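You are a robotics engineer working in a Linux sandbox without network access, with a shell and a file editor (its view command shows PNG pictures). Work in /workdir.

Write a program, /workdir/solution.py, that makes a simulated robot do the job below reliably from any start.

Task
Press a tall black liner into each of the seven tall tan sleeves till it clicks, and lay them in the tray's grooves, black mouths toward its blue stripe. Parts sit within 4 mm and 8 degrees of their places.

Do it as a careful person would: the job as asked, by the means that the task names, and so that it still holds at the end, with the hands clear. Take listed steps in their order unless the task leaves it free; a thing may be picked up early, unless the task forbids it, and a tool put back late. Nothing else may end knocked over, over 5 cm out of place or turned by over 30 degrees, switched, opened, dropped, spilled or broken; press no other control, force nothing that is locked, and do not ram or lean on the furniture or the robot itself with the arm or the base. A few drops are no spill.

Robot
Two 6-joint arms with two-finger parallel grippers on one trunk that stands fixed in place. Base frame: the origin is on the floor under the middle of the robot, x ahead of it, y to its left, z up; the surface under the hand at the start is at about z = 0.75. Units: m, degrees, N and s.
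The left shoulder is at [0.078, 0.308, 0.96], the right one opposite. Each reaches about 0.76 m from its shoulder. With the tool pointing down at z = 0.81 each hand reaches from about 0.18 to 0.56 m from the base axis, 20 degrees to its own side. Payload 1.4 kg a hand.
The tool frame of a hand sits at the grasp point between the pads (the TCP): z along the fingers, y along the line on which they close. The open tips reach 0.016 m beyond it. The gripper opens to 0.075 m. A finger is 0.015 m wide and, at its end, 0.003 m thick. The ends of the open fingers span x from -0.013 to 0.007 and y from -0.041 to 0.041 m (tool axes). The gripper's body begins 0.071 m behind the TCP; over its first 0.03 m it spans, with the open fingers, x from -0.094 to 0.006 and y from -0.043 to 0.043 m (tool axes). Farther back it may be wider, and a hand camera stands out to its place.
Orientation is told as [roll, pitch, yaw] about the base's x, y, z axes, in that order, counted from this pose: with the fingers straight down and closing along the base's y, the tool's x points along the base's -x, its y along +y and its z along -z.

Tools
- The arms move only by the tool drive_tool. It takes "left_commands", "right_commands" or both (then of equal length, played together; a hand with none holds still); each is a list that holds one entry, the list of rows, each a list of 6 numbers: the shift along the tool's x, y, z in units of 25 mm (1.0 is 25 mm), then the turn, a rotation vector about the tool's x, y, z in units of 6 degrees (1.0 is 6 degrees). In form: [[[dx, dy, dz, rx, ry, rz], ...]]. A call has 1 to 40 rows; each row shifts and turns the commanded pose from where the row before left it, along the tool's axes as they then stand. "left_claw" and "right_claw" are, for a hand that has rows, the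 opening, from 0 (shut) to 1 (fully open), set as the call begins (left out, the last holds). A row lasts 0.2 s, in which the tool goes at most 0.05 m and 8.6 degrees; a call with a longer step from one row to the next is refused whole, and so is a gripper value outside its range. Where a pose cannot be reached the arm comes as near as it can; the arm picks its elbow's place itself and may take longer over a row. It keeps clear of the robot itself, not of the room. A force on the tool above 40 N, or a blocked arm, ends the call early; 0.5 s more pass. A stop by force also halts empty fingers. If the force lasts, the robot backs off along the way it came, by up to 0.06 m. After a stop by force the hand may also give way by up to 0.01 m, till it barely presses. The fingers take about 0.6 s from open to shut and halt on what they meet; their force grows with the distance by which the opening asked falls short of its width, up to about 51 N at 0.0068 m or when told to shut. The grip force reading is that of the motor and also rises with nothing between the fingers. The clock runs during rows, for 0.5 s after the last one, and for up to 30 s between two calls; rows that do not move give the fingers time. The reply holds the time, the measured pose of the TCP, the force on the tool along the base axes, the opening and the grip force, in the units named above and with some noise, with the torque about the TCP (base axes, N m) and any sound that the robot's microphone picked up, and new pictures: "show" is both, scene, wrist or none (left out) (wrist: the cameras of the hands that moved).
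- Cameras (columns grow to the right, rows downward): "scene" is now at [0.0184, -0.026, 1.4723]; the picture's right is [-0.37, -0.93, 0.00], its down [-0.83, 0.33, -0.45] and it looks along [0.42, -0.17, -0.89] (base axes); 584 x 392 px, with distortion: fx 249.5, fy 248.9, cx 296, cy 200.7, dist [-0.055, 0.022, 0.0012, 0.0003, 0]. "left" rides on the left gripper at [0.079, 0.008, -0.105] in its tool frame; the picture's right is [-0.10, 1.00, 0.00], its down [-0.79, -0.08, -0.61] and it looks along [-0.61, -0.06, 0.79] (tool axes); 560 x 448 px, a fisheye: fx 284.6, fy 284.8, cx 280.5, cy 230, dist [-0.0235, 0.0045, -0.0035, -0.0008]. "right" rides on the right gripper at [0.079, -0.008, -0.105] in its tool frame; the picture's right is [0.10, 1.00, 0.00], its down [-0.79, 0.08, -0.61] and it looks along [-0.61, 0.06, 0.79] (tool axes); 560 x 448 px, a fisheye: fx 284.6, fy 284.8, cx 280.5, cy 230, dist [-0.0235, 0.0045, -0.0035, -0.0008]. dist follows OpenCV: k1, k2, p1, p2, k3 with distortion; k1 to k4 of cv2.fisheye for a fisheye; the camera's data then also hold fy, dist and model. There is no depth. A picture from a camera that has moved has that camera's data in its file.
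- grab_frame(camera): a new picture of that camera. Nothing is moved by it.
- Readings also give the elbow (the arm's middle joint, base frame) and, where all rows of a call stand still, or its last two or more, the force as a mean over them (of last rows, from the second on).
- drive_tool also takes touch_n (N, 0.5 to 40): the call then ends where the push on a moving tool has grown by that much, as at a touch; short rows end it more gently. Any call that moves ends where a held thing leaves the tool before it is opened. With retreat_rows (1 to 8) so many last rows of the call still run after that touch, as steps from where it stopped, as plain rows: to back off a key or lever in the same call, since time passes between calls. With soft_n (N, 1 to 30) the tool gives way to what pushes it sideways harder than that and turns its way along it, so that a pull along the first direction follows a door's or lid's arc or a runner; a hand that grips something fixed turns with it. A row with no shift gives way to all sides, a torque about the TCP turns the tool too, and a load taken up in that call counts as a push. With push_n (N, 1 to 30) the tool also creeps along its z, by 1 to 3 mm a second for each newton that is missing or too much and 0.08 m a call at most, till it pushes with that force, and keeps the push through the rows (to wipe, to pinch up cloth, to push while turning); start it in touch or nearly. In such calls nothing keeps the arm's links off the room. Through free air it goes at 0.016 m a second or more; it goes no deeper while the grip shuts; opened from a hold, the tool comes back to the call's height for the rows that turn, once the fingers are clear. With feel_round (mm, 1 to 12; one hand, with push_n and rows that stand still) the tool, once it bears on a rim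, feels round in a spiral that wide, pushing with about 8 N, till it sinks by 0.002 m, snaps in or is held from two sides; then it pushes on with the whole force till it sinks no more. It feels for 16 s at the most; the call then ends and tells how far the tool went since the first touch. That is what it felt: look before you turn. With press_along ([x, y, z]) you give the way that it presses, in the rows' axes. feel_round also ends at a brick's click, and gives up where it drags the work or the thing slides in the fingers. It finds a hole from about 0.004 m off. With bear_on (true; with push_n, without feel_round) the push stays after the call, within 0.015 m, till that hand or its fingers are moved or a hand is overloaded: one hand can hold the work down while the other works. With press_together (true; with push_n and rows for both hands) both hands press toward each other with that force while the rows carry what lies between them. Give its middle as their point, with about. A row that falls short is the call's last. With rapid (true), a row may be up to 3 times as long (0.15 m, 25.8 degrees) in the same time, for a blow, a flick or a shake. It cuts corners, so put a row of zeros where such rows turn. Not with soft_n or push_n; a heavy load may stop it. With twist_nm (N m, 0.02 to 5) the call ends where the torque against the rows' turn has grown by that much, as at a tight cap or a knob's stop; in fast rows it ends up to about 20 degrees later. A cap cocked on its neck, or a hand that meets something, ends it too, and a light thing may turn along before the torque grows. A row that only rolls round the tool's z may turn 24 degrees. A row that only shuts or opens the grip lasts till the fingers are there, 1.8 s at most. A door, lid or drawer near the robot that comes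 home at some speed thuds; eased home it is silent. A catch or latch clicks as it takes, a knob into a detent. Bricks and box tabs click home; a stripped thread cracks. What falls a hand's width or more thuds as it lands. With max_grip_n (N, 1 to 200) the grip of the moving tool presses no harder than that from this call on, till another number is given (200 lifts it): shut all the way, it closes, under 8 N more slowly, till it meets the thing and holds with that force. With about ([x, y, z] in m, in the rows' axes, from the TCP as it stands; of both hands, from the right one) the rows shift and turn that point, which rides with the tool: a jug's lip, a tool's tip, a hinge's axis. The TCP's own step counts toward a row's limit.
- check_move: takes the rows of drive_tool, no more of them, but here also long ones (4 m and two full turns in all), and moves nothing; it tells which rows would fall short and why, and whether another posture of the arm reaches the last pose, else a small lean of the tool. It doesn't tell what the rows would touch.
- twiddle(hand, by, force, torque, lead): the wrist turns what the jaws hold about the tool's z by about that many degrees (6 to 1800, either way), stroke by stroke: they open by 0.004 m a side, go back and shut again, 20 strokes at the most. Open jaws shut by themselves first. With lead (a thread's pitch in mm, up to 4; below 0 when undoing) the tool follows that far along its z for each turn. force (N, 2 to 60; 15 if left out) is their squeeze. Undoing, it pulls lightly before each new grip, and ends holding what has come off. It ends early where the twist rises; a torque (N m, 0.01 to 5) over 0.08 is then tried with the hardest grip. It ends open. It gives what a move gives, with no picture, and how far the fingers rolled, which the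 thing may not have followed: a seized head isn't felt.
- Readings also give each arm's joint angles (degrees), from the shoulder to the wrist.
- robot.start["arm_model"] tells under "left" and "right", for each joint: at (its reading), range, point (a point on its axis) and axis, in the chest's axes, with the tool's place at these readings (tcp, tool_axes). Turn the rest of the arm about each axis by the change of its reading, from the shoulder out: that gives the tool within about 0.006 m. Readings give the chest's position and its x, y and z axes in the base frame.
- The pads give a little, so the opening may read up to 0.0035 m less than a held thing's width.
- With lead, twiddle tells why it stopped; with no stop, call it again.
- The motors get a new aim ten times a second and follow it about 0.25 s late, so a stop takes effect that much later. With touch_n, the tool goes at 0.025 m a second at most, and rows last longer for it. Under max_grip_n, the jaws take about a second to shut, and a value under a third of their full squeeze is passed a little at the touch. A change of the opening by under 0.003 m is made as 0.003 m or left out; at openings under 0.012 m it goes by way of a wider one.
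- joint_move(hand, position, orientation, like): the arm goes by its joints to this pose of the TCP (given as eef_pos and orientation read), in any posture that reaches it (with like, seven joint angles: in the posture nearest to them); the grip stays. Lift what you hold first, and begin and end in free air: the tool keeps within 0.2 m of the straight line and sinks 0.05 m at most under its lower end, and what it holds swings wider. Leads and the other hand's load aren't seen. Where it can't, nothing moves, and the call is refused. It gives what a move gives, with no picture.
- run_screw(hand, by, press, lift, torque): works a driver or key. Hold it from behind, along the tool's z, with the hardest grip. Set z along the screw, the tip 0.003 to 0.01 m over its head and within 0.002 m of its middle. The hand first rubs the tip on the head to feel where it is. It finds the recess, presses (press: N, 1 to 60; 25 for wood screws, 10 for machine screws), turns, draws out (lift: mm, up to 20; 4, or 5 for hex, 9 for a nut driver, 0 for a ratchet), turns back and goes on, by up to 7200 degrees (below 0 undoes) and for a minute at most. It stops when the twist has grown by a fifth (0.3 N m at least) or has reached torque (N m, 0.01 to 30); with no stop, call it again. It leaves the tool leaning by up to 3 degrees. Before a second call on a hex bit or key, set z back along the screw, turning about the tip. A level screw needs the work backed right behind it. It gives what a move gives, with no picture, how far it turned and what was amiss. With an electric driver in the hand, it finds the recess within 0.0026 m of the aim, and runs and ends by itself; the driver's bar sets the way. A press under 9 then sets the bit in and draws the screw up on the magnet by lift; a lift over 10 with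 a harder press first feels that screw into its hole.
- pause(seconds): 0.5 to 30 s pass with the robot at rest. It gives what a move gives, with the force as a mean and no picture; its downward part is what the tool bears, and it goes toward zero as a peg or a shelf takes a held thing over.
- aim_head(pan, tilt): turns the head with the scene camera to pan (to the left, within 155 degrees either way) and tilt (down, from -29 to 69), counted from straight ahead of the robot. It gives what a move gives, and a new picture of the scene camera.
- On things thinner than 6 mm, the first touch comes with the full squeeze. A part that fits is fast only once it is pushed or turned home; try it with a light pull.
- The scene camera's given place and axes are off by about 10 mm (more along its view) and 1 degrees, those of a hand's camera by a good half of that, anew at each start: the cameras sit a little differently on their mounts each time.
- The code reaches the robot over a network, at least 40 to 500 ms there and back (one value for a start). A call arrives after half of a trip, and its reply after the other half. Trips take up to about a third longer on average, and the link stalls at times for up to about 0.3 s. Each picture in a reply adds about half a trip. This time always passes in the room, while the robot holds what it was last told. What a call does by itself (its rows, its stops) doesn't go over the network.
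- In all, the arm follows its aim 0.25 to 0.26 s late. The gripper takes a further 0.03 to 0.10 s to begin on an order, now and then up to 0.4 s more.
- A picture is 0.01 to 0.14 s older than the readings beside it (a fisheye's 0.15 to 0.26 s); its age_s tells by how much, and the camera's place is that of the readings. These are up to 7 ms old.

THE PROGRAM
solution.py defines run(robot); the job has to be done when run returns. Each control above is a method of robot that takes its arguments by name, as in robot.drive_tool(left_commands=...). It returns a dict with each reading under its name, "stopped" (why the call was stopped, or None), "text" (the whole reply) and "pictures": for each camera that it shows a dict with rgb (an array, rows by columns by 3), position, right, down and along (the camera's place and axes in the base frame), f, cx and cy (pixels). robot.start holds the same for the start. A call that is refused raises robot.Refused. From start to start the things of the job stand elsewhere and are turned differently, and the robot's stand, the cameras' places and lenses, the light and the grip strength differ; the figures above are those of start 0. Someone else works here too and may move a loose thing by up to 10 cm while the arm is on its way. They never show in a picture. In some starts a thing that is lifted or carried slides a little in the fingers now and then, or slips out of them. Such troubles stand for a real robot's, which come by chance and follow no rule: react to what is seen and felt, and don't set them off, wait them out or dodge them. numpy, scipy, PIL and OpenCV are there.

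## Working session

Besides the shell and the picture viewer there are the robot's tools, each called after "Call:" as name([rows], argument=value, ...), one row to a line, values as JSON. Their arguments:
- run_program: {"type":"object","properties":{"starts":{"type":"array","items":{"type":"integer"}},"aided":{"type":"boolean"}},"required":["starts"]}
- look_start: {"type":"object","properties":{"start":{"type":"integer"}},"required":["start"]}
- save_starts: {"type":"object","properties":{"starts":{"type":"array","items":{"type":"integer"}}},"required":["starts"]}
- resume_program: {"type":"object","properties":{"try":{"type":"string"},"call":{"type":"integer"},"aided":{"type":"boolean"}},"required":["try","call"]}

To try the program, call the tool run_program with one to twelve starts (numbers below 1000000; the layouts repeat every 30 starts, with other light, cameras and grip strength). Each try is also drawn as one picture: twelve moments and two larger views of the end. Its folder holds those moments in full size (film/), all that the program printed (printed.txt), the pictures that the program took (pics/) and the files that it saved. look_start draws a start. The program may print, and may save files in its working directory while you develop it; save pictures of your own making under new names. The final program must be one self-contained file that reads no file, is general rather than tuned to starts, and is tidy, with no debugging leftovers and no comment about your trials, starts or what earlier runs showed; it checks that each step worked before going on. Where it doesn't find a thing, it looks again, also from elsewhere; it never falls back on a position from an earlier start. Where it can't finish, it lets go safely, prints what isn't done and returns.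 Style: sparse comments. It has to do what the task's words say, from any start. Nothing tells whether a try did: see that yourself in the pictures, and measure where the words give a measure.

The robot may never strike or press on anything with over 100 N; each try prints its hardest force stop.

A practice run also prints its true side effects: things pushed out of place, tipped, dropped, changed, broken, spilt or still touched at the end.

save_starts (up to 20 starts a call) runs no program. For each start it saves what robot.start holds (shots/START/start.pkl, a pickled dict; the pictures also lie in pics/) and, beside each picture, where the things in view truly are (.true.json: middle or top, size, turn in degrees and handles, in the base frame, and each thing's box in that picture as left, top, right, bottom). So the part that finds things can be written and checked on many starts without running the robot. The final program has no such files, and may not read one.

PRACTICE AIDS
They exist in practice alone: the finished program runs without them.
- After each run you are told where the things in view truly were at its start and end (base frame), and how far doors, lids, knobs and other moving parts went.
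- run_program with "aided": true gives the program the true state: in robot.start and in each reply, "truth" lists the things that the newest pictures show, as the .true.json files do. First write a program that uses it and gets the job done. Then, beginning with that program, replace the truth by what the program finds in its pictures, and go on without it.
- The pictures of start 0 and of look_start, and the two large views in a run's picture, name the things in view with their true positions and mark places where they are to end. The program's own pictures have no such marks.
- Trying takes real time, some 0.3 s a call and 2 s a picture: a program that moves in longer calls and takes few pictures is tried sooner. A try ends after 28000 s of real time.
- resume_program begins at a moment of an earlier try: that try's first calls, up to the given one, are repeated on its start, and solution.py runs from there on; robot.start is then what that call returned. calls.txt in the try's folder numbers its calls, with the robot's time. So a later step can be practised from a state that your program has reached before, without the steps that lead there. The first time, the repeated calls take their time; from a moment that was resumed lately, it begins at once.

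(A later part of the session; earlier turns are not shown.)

```bash
cd /workdir; ls; wc -l src/*.py; cat mk.sh; ls runs | tail -20; ls dev
```

```text
__pycache__
dev
lay.py
mk.sh
pics
runs
shots
solution.py
src
src_v1
start0
view
  149 src/m0_geom.py
  448 src/m1_view.py
  204 src/m2_parts.py
  236 src/m3_room.py
  192 src/m4_arm.py
  128 src/m5_look.py
  167 src/m6_hand.py
  341 src/m7_job.py
 1865 total
#!/bin/sh
cd /workdir; cat src/m*.py dev/harness.py dev/common.py dev/$1.py > solution.py
echo "RESUME, UNSURE = ('$2', ${3:-0}, ${4:-0}), ${5:-0}" >> solution.py
python -m py_compile solution.py
023_start10
023_start11
023_start2
023_start3
023_start4
023_start5
023_start6
023_start7
023_start8
023_start9
024_start0
025_start0
026_start0
026_start1
026_start2
026_start3
026_start4
026_start5
026_start7
026_start8
_e.py
a1.py
a10.py
a11.py
a12.py
a2.py
a3.py
a4.py
a5.py
a6.py
a7.py
a8.py
a9.py
base.py
cal30.pkl
cam.py
common.py
crop.py
e1.py
e2.py
e3.py
e4.py
e5.py
h1.py
h2.py
h3.py
harness.py
kin.py
lib.py
lim.pkl
p1.py
pic.py
r1.py
r2.py
r3.py
r4.py
rec.py
sheet.py
stiff.py
sub.py
sumup.sh
t1.py
t10.py
t11.py
t12.py
t13.py
t14.py
t15.py
t2.py
t3.py
t4.py
t5.py
t6.py
t7.py
t8.py
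t9.py
x1.py
x10.py
x2.py
x3.py
x4.py
x5.py
x6.py
x7.py
x8.py
x9.py
```

```bash
cd /workdir; cat src/m0_geom.py src/m1_view.py
```

```text
"""Presses a liner into each of seven sleeves and lays the cases in the grooved tray.

The arms' readings are off by degrees, so both arms are first calibrated with their hand cameras
against the tray, the rack and the nest. Poses are 4x4 matrices in a frame whose table top is at TABLE.
"""
import cv2
import numpy as np
from scipy.spatial.transform import Rotation

WANTED = 7
TABLE = 0.75
EX, EY, UP = np.eye(3)
DEG = np.pi / 180


class Trouble(Exception):
    """A step did not work, so the bench has to be looked over again."""


class Slid(Trouble):
    """The held part has shifted in the fingers, so its way has to be planned again."""


# ---------------------------------------------------------------- geometry

def unit(v):
    v = np.asarray(v, float)
    return v / (np.linalg.norm(v, axis=-1, keepdims=True) + 1e-12)


def norm(v):
    return np.linalg.norm(v, axis=-1)


def dot(a, b):
    return np.sum(np.multiply(a, b), axis=-1)


def rot(v):
    v = np.asarray(v, float)
    return Rotation.from_rotvec(v.reshape(-1, 3)).as_matrix().reshape(v.shape[:-1] + (3, 3))


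def rotvec(R):
    return Rotation.from_matrix(R.reshape(-1, 3, 3)).as_rotvec().reshape(R.shape[:-2] + (3,))


def about(axis, angle):
    return rot(np.asarray(angle, float)[..., None] * axis)


def pose(R=np.eye(3), p=np.zeros(3)):
    R, p = np.asarray(R, float), np.asarray(p, float)
    T = np.zeros(np.broadcast_shapes(R.shape[:-2], p.shape[:-1]) + (4, 4))
    T[..., :3, :3], T[..., :3, 3], T[..., 3, 3] = R, p, 1
    return T


def inverse(T):
    R = np.swapaxes(T[..., :3, :3], -1, -2)
    return pose(R, -turned(R, T[..., :3, 3]))


def turned(R, v):
    return np.einsum('...ij,...j->...i', R[..., :3, :3], v)


def carried(T, points):
    return points @ np.swapaxes(T[..., :3, :3], -1, -2) + T[..., None, :3, 3]


def shifted(T, d):
    return pose(T[..., :3, :3], T[..., :3, 3] + d)


def twist(x):
    return pose(rot(x[..., 3:6]), x[..., :3])


def between(A, B, t):
    t = np.asarray(t, float)[..., None]
    return pose(A[:3, :3] @ rot(t * rotvec(A[:3, :3].T @ B[:3, :3])), A[:3, 3] + t * (B[:3, 3] - A[:3, 3]))


def heading(yaw):
    return np.stack([np.cos(yaw), np.sin(yaw), np.zeros_like(yaw)], -1)


def frame_of(axis, centre=np.zeros(3)):
    """A pose with z along the axis; unless that is steep, y is level and x points up."""
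    y = unit(np.cross(axis, UP if abs(axis[2]) < 0.9 else EX))
    return pose(np.stack([np.cross(y, axis), y, axis], 1), centre)


def grid(*axes):
    return np.stack(np.meshgrid(*axes, indexing='ij'), -1).reshape(-1, len(axes))


# ---------------------------------------------------------------- arm kinematics

DOWNWARD = np.diag([-1.0, 1.0, -1.0])
FLANGE = np.array([[0.0, 0, 1], [0, 1, 0], [-1, 0, 0]])
HIP, UPPER_ARM, FOREARM, WRIST = 0.02, 0.264, np.array([0.245, 0, 0.06]), 0.0741
WRIST_TO_TCP = np.array([0.044, 0, 0.1663])
LOWEST = np.array([-145, -88, -88, -88, -88, -118]) * DEG
HIGHEST = np.array([145, 118, 85, 88, 88, 118]) * DEG


def chain(q):
    """Elbow, wrist pitch joint, wrist frame and tool pose in the shoulder's frame."""
    swing = about(UP, q[..., 0])
    R1, R2, R3 = (swing @ about(EY, np.sum(q[..., 1:k], -1)) for k in (2, 3, 4))
    elbow = HIP * swing[..., 0] + UPPER_ARM * R1[..., 2]
    pitch = elbow + R2 @ FOREARM
    wrist = pose(R3, pitch + WRIST * R3[..., 0])
    R = R3 @ about(UP, q[..., 4]) @ about(EX, q[..., 5]) @ FLANGE
    return elbow, pitch, wrist, pose(R, wrist[..., :3, 3] + R @ WRIST_TO_TCP)


def forward(q):
    return chain(q)[3]


def backward(T):
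    """Joint angles with the elbow up, and the reach that is left over."""
    w = T[..., :3, 3] - T[..., :3, :3] @ WRIST_TO_TCP
    swing = np.arctan2(w[..., 1], w[..., 0])
    M = about(UP, -swing) @ T[..., :3, :3] @ FLANGE.T
    pitch = np.arctan2(-M[..., 2, 0], M[..., 0, 0])
    pitch = np.where(pitch < -np.pi / 2, pitch + 2 * np.pi, pitch)
    r = np.hypot(w[..., 0], w[..., 1]) - HIP - WRIST * np.cos(pitch)
    z = w[..., 2] + WRIST * np.sin(pitch)
    span, fore = np.hypot(r, z), norm(FOREARM)
    bend = np.arccos(np.clip((span ** 2 - UPPER_ARM ** 2 - fore ** 2) / (2 * UPPER_ARM * fore), -1, 1))
    shoulder = np.arctan2(r, z) - np.arctan2(fore * np.sin(bend), UPPER_ARM + fore * np.cos(bend))
    elbow = bend - np.arctan2(FOREARM[0], FOREARM[2])
    q = [swing, shoulder, elbow, pitch - shoulder - elbow,
         np.arcsin(np.clip(M[..., 1, 0], -1, 1)), np.arctan2(-M[..., 1, 2], M[..., 1, 1])]
    return np.stack(q, -1), UPPER_ARM + fore - span


def read_joints(reply, side):
    q = (np.delete(reply[side + '_joint angles'], 2) - np.array([0, 0, 90, 0, 90, 0])) * DEG
    return q * ([1, 1, 1, 1, -1, 1] if side == 'right' else [-1, 1, 1, 1, 1, -1])


def read_pose(reply, side):
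    R = Rotation.from_euler('xyz', reply[side + '_orientation'], degrees=True).as_matrix()
    return pose(R @ DOWNWARD, reply[side + '_eef_pos'])


# ---------------------------------------------------------------- pictures and edge fits

FINGER_BACK = np.array([[6.9, 3.1, 14], [6.8, 4.3, 8], [6.8, 5.7, 0], [6.7, 7.5, -10], [6.9, 11.4, -20],
                        [6.9, 15.6, -30], [6.8, 20.0, -40], [7.1, 23.6, -50]]) / 1000
FINGER_SLOPE = np.array([[-10.1, 0.1, 10], [-19.2, 0.3, 0], [-28.9, 1.0, -10], [-37.6, 1.6, -20],
                         [-46.2, 2.1, -30]]) / 1000
FINGER_END = np.array([[7, 0, 16], [7, 3, 16], [-4, 0, 16], [-4, 3, 16]]) / 1000
FINGER_ROOT = np.array([[7, 25, -58], [7, 26, -68], [7, 3, -68], [-62, 3, -45], [-62, 25, -68]]) / 1000


def on_finger(points, opening, side):
    return (points + EY * opening / 2) * [1, side, 1]


def finger_pieces(opening):
    pieces = (np.vstack([FINGER_END, FINGER_BACK[:4], FINGER_SLOPE[:3]]),
              np.vstack([FINGER_BACK[3:], FINGER_SLOPE[2:], FINGER_ROOT]))
    return [on_finger(piece, opening, side) for side in (-1, 1) for piece in pieces]


def finger_edges(opening):
    rows = []
    for side in (-1, 1):
        for line, outward in ((FINGER_BACK, side), (FINGER_SLOPE, -side)):
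            line = on_finger(line, opening, side)
            rows += [(a + t * (b - a), unit(b - a), outward * EY) for a, b in zip(line, line[1:]) for t in (0.25, 0.75)]
        rows += 4 * [(on_finger(FINGER_END[:2].mean(0), opening, side), EY, np.array([0.6, 0, 0.8]))]
    return np.swapaxes(np.array(rows), 0, 1)


def sample(image, uv):
    flat = np.asarray(uv, np.float32).reshape(-1, 2)
    count = len(flat)
    flat = np.vstack([flat, np.zeros((-count % 1024 + 1024, 2), np.float32)]).reshape(-1, 1024, 2)
    values = cv2.remap(image, flat, None, cv2.INTER_LINEAR).reshape((-1,) + image.shape[2:])
    return values[:count].reshape(np.shape(uv)[:-1] + image.shape[2:])


def linearised(misfit, x, scale):
    """Robust normal equations of a function that takes a batch of parameter vectors."""
    r = misfit(x + np.vstack([np.zeros(len(x)), 1e-6 * np.eye(len(x))]))
    J = (r[1:] - r[0]) / 1e-6
    weighted = J / (scale ** 2 + 2 * r[0] ** 2)
    return weighted @ J.T, weighted @ r[0]


class View:
    """A hand camera's picture. T is the camera's pose and tool the hand's; the pixels in unmasked show
    neither arm, those in free show nothing that the arms hold either."""

    def __init__(self, arm, reply, in_the_way=(), loads=()):
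        picture = reply['pictures'][arm.side]
        self.arm, self.opening = arm, reply[arm.side + '_opening']
        self.joints, self.rest = arm.readings(reply)
        self.slack = np.zeros(6)
        self.focal = np.array([picture['f'], picture['fy']])
        self.middle = np.array([picture['cx'], picture['cy']])
        self.lens = np.r_[np.asarray(picture['dist'], float)[::-1], 1]
        self.rgb = cv2.GaussianBlur(picture['rgb'].astype(np.float32), (0, 0), 0.7)
        self.red, _, blue = cv2.split(self.rgb)
        self.light = np.maximum(self.red, blue)
        self.warmth, self.dark = self.red - blue, -self.light
        self.marks, self.finger_marks = {}, None
        self.in_the_way, self.loads = in_the_way, loads
        self.place()
        level = np.median(self.light[self.free > 0])
        self.black = np.clip(2.7 - 3.7 * self.light / level, 0, 1) * np.clip(2.6 - 7 * np.ptp(self.rgb, axis=2) / (self.light + 12), 0, 1)
        self.tan = np.clip(4 * self.warmth / (self.red + 20) - 0.6, 0, 1)
        self.either = np.maximum(self.black, self.tan)

    def place(self, margin=3):
        self.tool = self.arm.true_pose(self.joints + self.slack) @ self.rest
        self.T = self.tool @ self.arm.mount()
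        self.lit = np.zeros(self.red.shape, np.uint8)
        cv2.circle(self.lit, tuple(int(c) for c in self.middle), int(1.06 * self.focal[0]), 1, -1)
        self.lit[:2], self.lit[-2:], self.lit[:, :2], self.lit[:, -2:] = 0, 0, 0, 0
        hands, loads = np.zeros((2,) + self.lit.shape, np.uint8)
        for piece in [*finger_pieces(self.opening), grid([-0.07, 0.007], np.linspace(-0.05, 0.05, 7), [-0.066, -0.09])]:
            self.fill(hands, carried(self.tool, piece))
        hands[int(self.pixels(carried(self.tool, np.array([[0.007, 0, -0.075]])))[0, 1]):] = 1
        for mask, pieces in ((hands, self.in_the_way), (loads, self.loads)):
            for piece in pieces:
                if unit(piece.mean(0) - self.T[:3, 3]) @ self.T[:3, 2] > 0.2:
                    self.fill(mask, piece)
        disc = cv2.getStructuringElement(cv2.MORPH_ELLIPSE, (2 * margin + 1,) * 2)
        self.unmasked = (self.lit & (1 - cv2.dilate(hands, disc))).astype(np.float32)
        self.free = self.unmasked * (1 - cv2.dilate(loads, disc))

    def fill(self, mask, points, value=1):
        cv2.fillConvexPoly(mask, cv2.convexHull(np.round(self.pixels(points)).astype(np.int32)), value)

    def pixels(self, points, T=None):
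        q = carried(inverse(self.T if T is None else T), np.asarray(points))
        r = np.hypot(q[..., 0], q[..., 1]) + 1e-12
        angle = np.minimum(np.arctan2(r, q[..., 2]), 1.4)
        return self.middle + self.focal * q[..., :2] * (angle * np.polyval(self.lens, angle ** 2) / r)[..., None]

    def values(self, image, points):
        return sample(image, self.pixels(points))

    def sees(self, points):
        return self.values(self.free, points) > 0.99

    def across(self, points, tangents, outward):
        """The pixels of edge points and their unit normals, pointing out of the thing."""
        at = self.pixels(points)
        normal = unit(self.pixels(points + 1e-4 * tangents) - at)[..., ::-1] * [1, -1]
        return at, normal * np.where(dot(normal, self.pixels(points + 1e-4 * outward) - at) < 0, -1, 1)[..., None]

    def edges(self, image, at, normal, reach, least, mask=None, likeness=None):
        """Seeks along each normal where the image falls most, and with it the likeness if one is given.
        Gives: in view, found, and the pixel."""
        steps = np.arange(-reach - 1, reach + 1.01, 0.5)
        line = at[:, None] + normal[:, None] * steps[:, None]
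        along = normal[:, None, ::-1] * [1, -1]
        profile = (sample(image, line - along) + sample(image, line) + sample(image, line + along)) / 3
        free = sample(self.free if mask is None else mask, line) > 0.99
        fall, weight = profile[:, :-2] - profile[:, 2:], np.ones((len(at), len(steps) - 2))
        if likeness is not None:
            inner, outer = (sample(likeness, line[:, 1:-1] + d * normal[:, None]) for d in (-2.5, 2.5))
            weight = inner * (1 - outer)
        fall = fall * (free[:, :-2] & free[:, 2:])
        crest = fall >= 0.98 * cv2.dilate(fall, np.ones((1, 3), np.uint8))
        best = np.clip(np.argmax(fall * crest * weight * (1 - 0.4 * (steps[1:-1] / reach) ** 2), 1), 1, len(steps) - 4)
        rows = np.arange(len(at))
        a, b, c = (fall[rows, best + k] for k in (-1, 0, 1))
        offset = steps[best + 1] + np.clip(0.25 * (a - c) / np.minimum(a - 2 * b + c, -1e-6), -0.5, 0.5)
        seen = free[:, len(steps) // 2 - 2:len(steps) // 2 + 3].all(1)
        found = seen & (b * weight[rows, best] > least) & (b > 0.9 * np.maximum(a, c)) & (np.minimum(a, c) > 0)
        return seen, found, at + normal * offset[:, None]


# ---------------------------------------------------------------- the fixtures

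def rectangle(x, y, half_x, half_y, sign=1):
    rows = []
    for side in (-1, 1):
        rows += [((x + side * half_x, y + t, 0), sign * side * EX) for t in spaced(half_y)]
        rows += [((x + t, y + side * half_y, 0), sign * side * EY) for t in spaced(half_x)]
    return rows


def spaced(half, step=0.007):
    return np.linspace(0.003 - half, half - 0.003, max(2, int(2 * half / step)))


def hole(x, y, radius):
    return [((x + radius * d[0], y + radius * d[1], 0), -d) for d in heading(np.arange(8) * np.pi / 4)]


class Fixture:
    """A bright block on the table, known by the edges of its top. where is (x, y, yaw)."""

    def __init__(self, half, height, inner_edges, loose=True):
        self.half, self.top, self.loose = np.array(half), TABLE + height, loose
        outline = rectangle(0, 0, *half)
        self.points, self.outward = np.swapaxes(np.array(outline + inner_edges, float), 0, 1)
        self.outline = np.arange(len(self.points)) < len(outline)
        ends = np.abs(self.outward[:, 0]) > 0.5
        self.groups = [g for g in (self.outline & ends, self.outline & ~ends, ~self.outline) if g.any()]
        self.where = None

    def frame(self, where=None):
        where = self.where if where is None else where
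        return pose(about(UP, where[..., 2]), where * [1, 1, 0] + self.top * UP)

    def across(self, view):
        T = self.frame()
        outward = turned(T, self.outward)
        return view.across(carried(T, self.points), np.cross(UP, outward), outward)

    def guesses(self, view, scales=(1,)):
        """The likeliest places in a picture, from a template match on its top view."""
        cell, corner = 0.003, np.array([0.08, -0.62])
        xy = corner + cell * np.moveaxis(np.mgrid[:250, :380], 0, -1)
        uv = view.pixels(np.dstack([xy, np.full(xy.shape[:2], self.top)]))
        free = (sample(view.free, uv) > 0.99).astype(np.float32)
        bright = np.log(sample(view.red, uv) + 25)
        bright = cv2.GaussianBlur(np.clip(bright - np.median(bright[free > 0]), 0, 0.6) * free, (0, 0), 1)
        bright += 0.3 * (1 - cv2.GaussianBlur(free, (0, 0), 1))
        size = int(norm(self.half) * 1.25 / cell) + 4
        depths = np.where(self.outline, 0.005, 0.003)[:, None]
        best, choice = np.full(free.shape, -1, np.float32), np.zeros(free.shape + (2,))
        for scale, yaw in grid(scales, np.arange(-180, 180, 4) * DEG):
            kernel = np.zeros((2 * size + 1,) * 2, np.float32)
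            for sign in (-1, 1):
                p = (self.points + sign * depths * self.outward) @ about(UP, yaw).T * scale
                np.add.at(kernel, tuple(np.round(p[:, :2] / cell).astype(int).T + size), -sign / len(p))
            score = cv2.filter2D(bright, -1, kernel)
            choice[score > best] = yaw, scale
            best = np.maximum(best, score)
        for _ in range(4):
            i, j = np.unravel_index(np.argmax(best), best.shape)
            yield np.r_[xy[i, j], choice[i, j, 0]]
            best[max(i - 8, 0):i + 9, max(j - 8, 0):j + 9] = -1


def fixtures():
    """The tray's stripe lies toward its own -y."""
    holes = [(x, 0.026) for x in (-0.078, -0.026, 0.026, 0.078)] + [(x, -0.026) for x in (-0.052, 0, 0.052)]
    return (Fixture((0.165, 0.05), 0.012, rectangle(0, -0.0418, 0.158, 0.0046, -1)),
            Fixture((0.104, 0.052), 0.016, [e for x, y in holes for e in hole(x, y, 0.0107)]),
            Fixture((0.0297, 0.0297), 0.018, [], loose=False))


# ---------------------------------------------------------------- calibration

ARM_DOUBT = np.r_[[0.012] * 3, [1.5 * DEG] * 3, [2 * DEG] * 3, [4 * DEG] * 3, [0.007] * 3, [0.7 * DEG] * 3,
                  [0.5 * DEG] * 4]
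SLACK = np.array([0.1, 0.08, 0.08, 0.15, 0.15, 0.15]) * DEG


class ArmModel:
    """Turns readings into true poses. errors: base (6), joint zeros (6), camera mount (6), sag (4)."""

    def __init__(self, start, side):
        self.side, self.sign = side, 1 if side == 'left' else -1
        chest = pose(np.array(start['chest axes']).T, start['chest position'])
        self.shoulder = chest @ pose(p=[0.06, 0.3 * self.sign, 0])
        self.errors = np.zeros(len(ARM_DOUBT))
        picture = start['pictures'][side]
        axes = Rotation.from_matrix(np.array([picture[k] for k in ('right', 'down', 'along')]).T).as_matrix()
        self.nominal_mount = inverse(read_pose(start, side)) @ pose(axes, picture['position'])

    def readings(self, reply):
        """The joint angles, and the small pose that makes up for their rounding."""
        q = read_joints(reply, self.side)
        return q, inverse(self.shoulder @ forward(q)) @ read_pose(reply, self.side)

    def bent(self, q, errors):
        pitch = np.cumsum(q[..., 1:4], -1)
        fore, hand = np.cos(pitch[..., 1]), np.cos(pitch[..., 2]) * np.cos(q[..., 4])
        load = np.stack([np.sin(pitch[..., 0]) + fore - 1.2, fore - 0.7, hand - 0.3,
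                         np.sin(pitch[..., 2]) * np.sin(q[..., 4])], -1)
        return errors[..., 6:12] + (errors[..., 18:22] * load) @ np.eye(6)[1:5]

    def true_pose(self, q, errors=None):
        errors = self.errors if errors is None else errors
        return self.shoulder @ twist(errors[..., :6]) @ forward(q + self.bent(q, errors))

    def joints_for(self, T):
        q, spare = backward(inverse(self.shoulder @ twist(self.errors[:6])) @ T)
        return q - self.bent(q - self.errors[6:12], self.errors), spare

    def mount(self, errors=None):
        return self.nominal_mount @ twist((self.errors if errors is None else errors)[..., 12:18])


class Calibration:
    """A filter over both arms' errors and the fixtures' places, fed with the edges in every picture."""

    def __init__(self, arms, room):
        self.arms, self.fixtures, self.hider = arms, room.fixtures, room.hider
        doubt = np.r_[ARM_DOUBT, ARM_DOUBT, np.ones(3 * len(self.fixtures))]
        self.mean, self.covariance = np.zeros(len(doubt)), np.diag(doubt ** 2)
        self.latest, self.ready = self.covariance.copy(), False

    def slots(self, thing):
        size = len(ARM_DOUBT)
        if thing in self.arms:
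            return size * self.arms.index(thing) + np.arange(size)
        return 2 * size + 3 * self.fixtures.index(thing) + np.arange(3)

    def state(self):
        return np.concatenate([a.errors for a in self.arms]
                              + [np.zeros(3) if f.where is None else f.where for f in self.fixtures])

    def adopt(self, x):
        for arm in self.arms:
            arm.errors = x[self.slots(arm)].copy()
        for fixture in self.known():
            fixture.where = x[self.slots(fixture)].copy()

    def known(self):
        return [f for f in self.fixtures if f.where is not None]

    def restart(self, fixture, where):
        slots = self.slots(fixture)
        fixture.where, self.mean[slots] = where.copy(), where
        self.covariance[slots], self.covariance[:, slots] = 0, 0
        self.covariance[slots, slots] = [0.01, 0.01, 1]

    def misfit(self, view):
        arm, size = view.arm, len(ARM_DOUBT)

        def residuals(x):
            mount = arm.mount(x[:, :size])
            camera = arm.true_pose(view.joints + x[:, -6:], x[:, :size]) @ view.rest @ mount
            parts = [np.zeros((len(x), 0))]
            for fixture, (chosen, at, normal) in view.marks.items():
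                k = size + 3 * self.fixtures.index(fixture)
                points = carried(fixture.frame(x[:, k:k + 3]), fixture.points[chosen])
                parts.append(dot(view.pixels(points, camera) - at, normal))
            if view.finger_marks:
                points, at, normal = view.finger_marks
                parts.append(dot(view.pixels(points, mount) - at, normal))
            return np.hstack(parts)
        return residuals

    def solve(self, views, scale=0.7, rounds=2, keep=False):
        size = len(self.mean)
        x = np.concatenate([self.state()] + [v.slack for v in views])
        prior = np.diag(np.r_[np.zeros(size), np.tile(SLACK ** -2, len(views))])
        prior[:size, :size] = np.linalg.inv(self.covariance)
        for _ in range(rounds):
            H, g = prior.copy(), prior @ (x - np.r_[self.mean, np.zeros(len(x) - size)])
            for k, view in enumerate(views):
                slots = np.r_[self.slots(view.arm), 2 * len(ARM_DOUBT):size, size + 6 * k + np.arange(6)]
                H_view, g_view = linearised(self.misfit(view), x[slots], scale)
                H[np.ix_(slots, slots)] += H_view
                g[slots] += g_view
            x = x - np.linalg.solve(H, g)
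        self.adopt(x)
        for k, view in enumerate(views):
            view.slack = x[size + 6 * k:][:6]
            view.place()
        self.latest = np.linalg.inv(H)[:size, :size]
        if keep:
            self.mean, self.covariance = x[:size], self.latest.copy()

    def pin(self):
        """Ties the frame to the fixtures as they now lie, so that it doesn't drift away from the parts."""
        slots = np.concatenate([self.slots(f) for f in self.fixtures])
        information = np.linalg.inv(self.covariance)
        information[slots, slots] += np.tile([0.0001, 0.0001, 0.001], len(self.fixtures)) ** -2
        self.covariance = np.linalg.inv(information)
        self.latest, self.ready = self.covariance.copy(), True

    def doubt(self, arm, q):
        """How far off the things in a picture may appear at these joint angles (m)."""
        slots, size = self.slots(arm), len(ARM_DOUBT)
        errors = arm.errors + np.vstack([np.zeros(size), 1e-6 * np.eye(size)])
        spots = carried(arm.true_pose(q[..., None, :], errors) @ arm.mount(errors), 0.12 * np.array([[-1, -1, 2], [1, -1, 2]]))
        J = (spots[..., 1:, :, :] - spots[..., :1, :, :]).reshape(q.shape[:-1] + (size, 6)) / 1e-6
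        known = [s for f in self.known()[:1] for s in self.slots(f)]
        covariance = self.latest[np.ix_(slots, slots)]
        if known:
            link = self.latest[np.ix_(slots, known)]
            covariance = covariance - link @ np.linalg.solve(self.latest[np.ix_(known, known)], link.T)
        return np.sqrt(np.einsum('...ik,ij,...jk->...', J, covariance, J) / 2)

    def clear(self, view, fixture):
        """Which of a fixture's edge points are neither hidden nor seen at a grazing angle."""
        points = carried(fixture.frame(), fixture.points)
        return (unit(view.T[:3, 3] - points)[:, 2] > 0.25) & ~self.hider(fixture)(view, points)

    def mark(self, view, reach, fixtures):
        """Finds the fixtures' edges. Gives for each how many are in view and the share that lies as foreseen."""
        view.marks, result = {}, {}
        for fixture in fixtures:
            at, normal = fixture.across(view)
            seen, found, pixel = view.edges(view.red, at, normal, reach, 5)
            seen &= self.clear(view, fixture)
            found &= seen
            view.marks[fixture] = found, pixel[found], normal[found]
            good = found & (norm(pixel - at) < 0.9)
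            shares = [(good[g].sum() + 2) / (seen[g].sum() + 2) + 0.15 for g in fixture.groups]
            result[fixture] = seen.mean(), min(good.sum() / max(seen.sum(), 1), *shares)
        return result

    def lock(self, view, fixtures, reaches, others=()):
        for reach in reaches:
            self.mark(view, reach, fixtures)
            self.solve([*others, view], max(0.7, reach / 3))
        return self.mark(view, 2, fixtures)

    def aim(self, view, span):
        """Turns the camera's assumed pose until the known fixtures roughly cover their pictures."""
        points, outward = (np.vstack([f(x) for x in self.known()])[::2] for f in (
            lambda x: carried(x.frame(), x.points[x.outline]), lambda x: turned(x.frame(), x.outward[x.outline])))
        image, pivot = cv2.GaussianBlur(np.log(view.red + 25), (0, 0), 2), pose(p=0.13 * UP)
        for step in (span / 6, span / 18):
            tries = view.T @ pivot @ pose(rot(grid(*[np.arange(-6, 7) * step] * 3))) @ inverse(pivot)
            inner, outer = (view.pixels(points + d * outward, tries) for d in (-0.004, 0.004))
            fall = np.clip(sample(image, inner) - sample(image, outer), -0.3, 0.5)
            view.T = tries[np.argmax(np.sum(fall * sample(view.free, inner) * sample(view.free, outer), 1))]

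    def find_fingers(self, view):
        points, tangents, outward = finger_edges(view.opening)
        arm, slots = view.arm, self.slots(view.arm)
        lit = view.lit.astype(np.float32)
        if view.finger_marks is None and self.covariance[slots[12], slots[12]] > 0.003 ** 2:
            tries = arm.mount() @ pose(p=grid(*[np.arange(-10, 11) * 0.002] * 2, np.arange(-4, 5) * 0.005))
            inner, outer = (view.pixels(points + d * outward, tries) for d in (-0.0015, 0.0015))
            fall = np.minimum(np.log(sample(view.light, outer) + 15) - np.log(sample(view.light, inner) + 15), 0.8)
            mount = tries[np.argmax(np.sum(fall - sample(view.light, inner) / 200, 1))]
        else:
            mount = arm.mount()
        for reach in (5, 3, 2):
            view.tool = view.T @ inverse(mount)
            at, normal = view.across(carried(view.tool, points), turned(view.tool, tangents), turned(view.tool, outward))
            _, found, pixel = view.edges(view.dark, at, normal, reach, 5, lit)
            view.finger_marks = points[found], pixel[found], normal[found]
            H, g = linearised(lambda x: dot(view.pixels(points[found], mount @ twist(x)) - pixel[found], normal[found]),
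                              np.zeros(6), reach / 3)
            mount = mount @ twist(-np.linalg.solve(H + np.diag(ARM_DOUBT[12:18] ** -2), g))
        return mount

    def snapshot(self, views):
        """Gives a function that undoes what is learnt from now on."""
        state, places = self.state(), [f.where for f in self.fixtures]
        beliefs = self.mean.copy(), self.covariance.copy(), self.latest.copy()
        fits = [(v, v.slack.copy(), dict(v.marks)) for v in views]

        def undo():
            self.adopt(state)
            self.mean, self.covariance, self.latest = (b.copy() for b in beliefs)
            for fixture, where in zip(self.fixtures, places):
                fixture.where = where
            for view, slack, marks in fits:
                view.slack, view.marks = slack.copy(), dict(marks)
                view.place()
        return undo

    def find(self, fixture, view, others=(), scales=(1,)):
        """Seeks a fixture anywhere in the picture."""
        undo = self.snapshot([*others, view])
        rest = [f for f in view.marks if f is not fixture]
        for where in list(fixture.guesses(view, scales)):
            self.restart(fixture, where)
            for other in others:
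                other.marks.pop(fixture, None)
            in_view, share = self.lock(view, rest + [fixture], (9, 6, 4, 3, 2), others)[fixture]
            if in_view > 0.5 and share > 0.75 and all(view.marks[fixture][0][g].sum() > 7 for g in fixture.groups):
                return True
            undo()
        return False

    def locate(self, view, others=()):
        """Fits the view to the fixtures that it shows. Gives those that aren't where they should be."""
        undo = self.snapshot([*others, view])
        doubt = self.doubt(view.arm, view.joints)
        shown = [f for f, (in_view, _) in self.mark(view, 2, self.known()).items() if in_view > 0.15 or doubt > 0.01]
        amiss = []
        for span in (0, 5 * DEG, 14 * DEG)[:2 + (doubt > 0.005)] if shown else ():
            if span:
                self.aim(view, span)
            result = self.lock(view, shown, (9, 6, 4, 3, 2) if doubt > 0.003 else (5, 3, 2), others)
            good = [f for f, (in_view, share) in result.items() if in_view > 0.15 and share > 0.7]
            amiss = [f for f, (in_view, share) in result.items() if in_view > 0.4 and share < 0.5 and f.loose]
            if good and (doubt < 0.005 or (not amiss and sum(result[f][0] for f in good if f.loose) > 0.55)):
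                self.lock(view, good, (2,), others)
                return amiss
            undo()
        view.marks = {}
        return amiss
```

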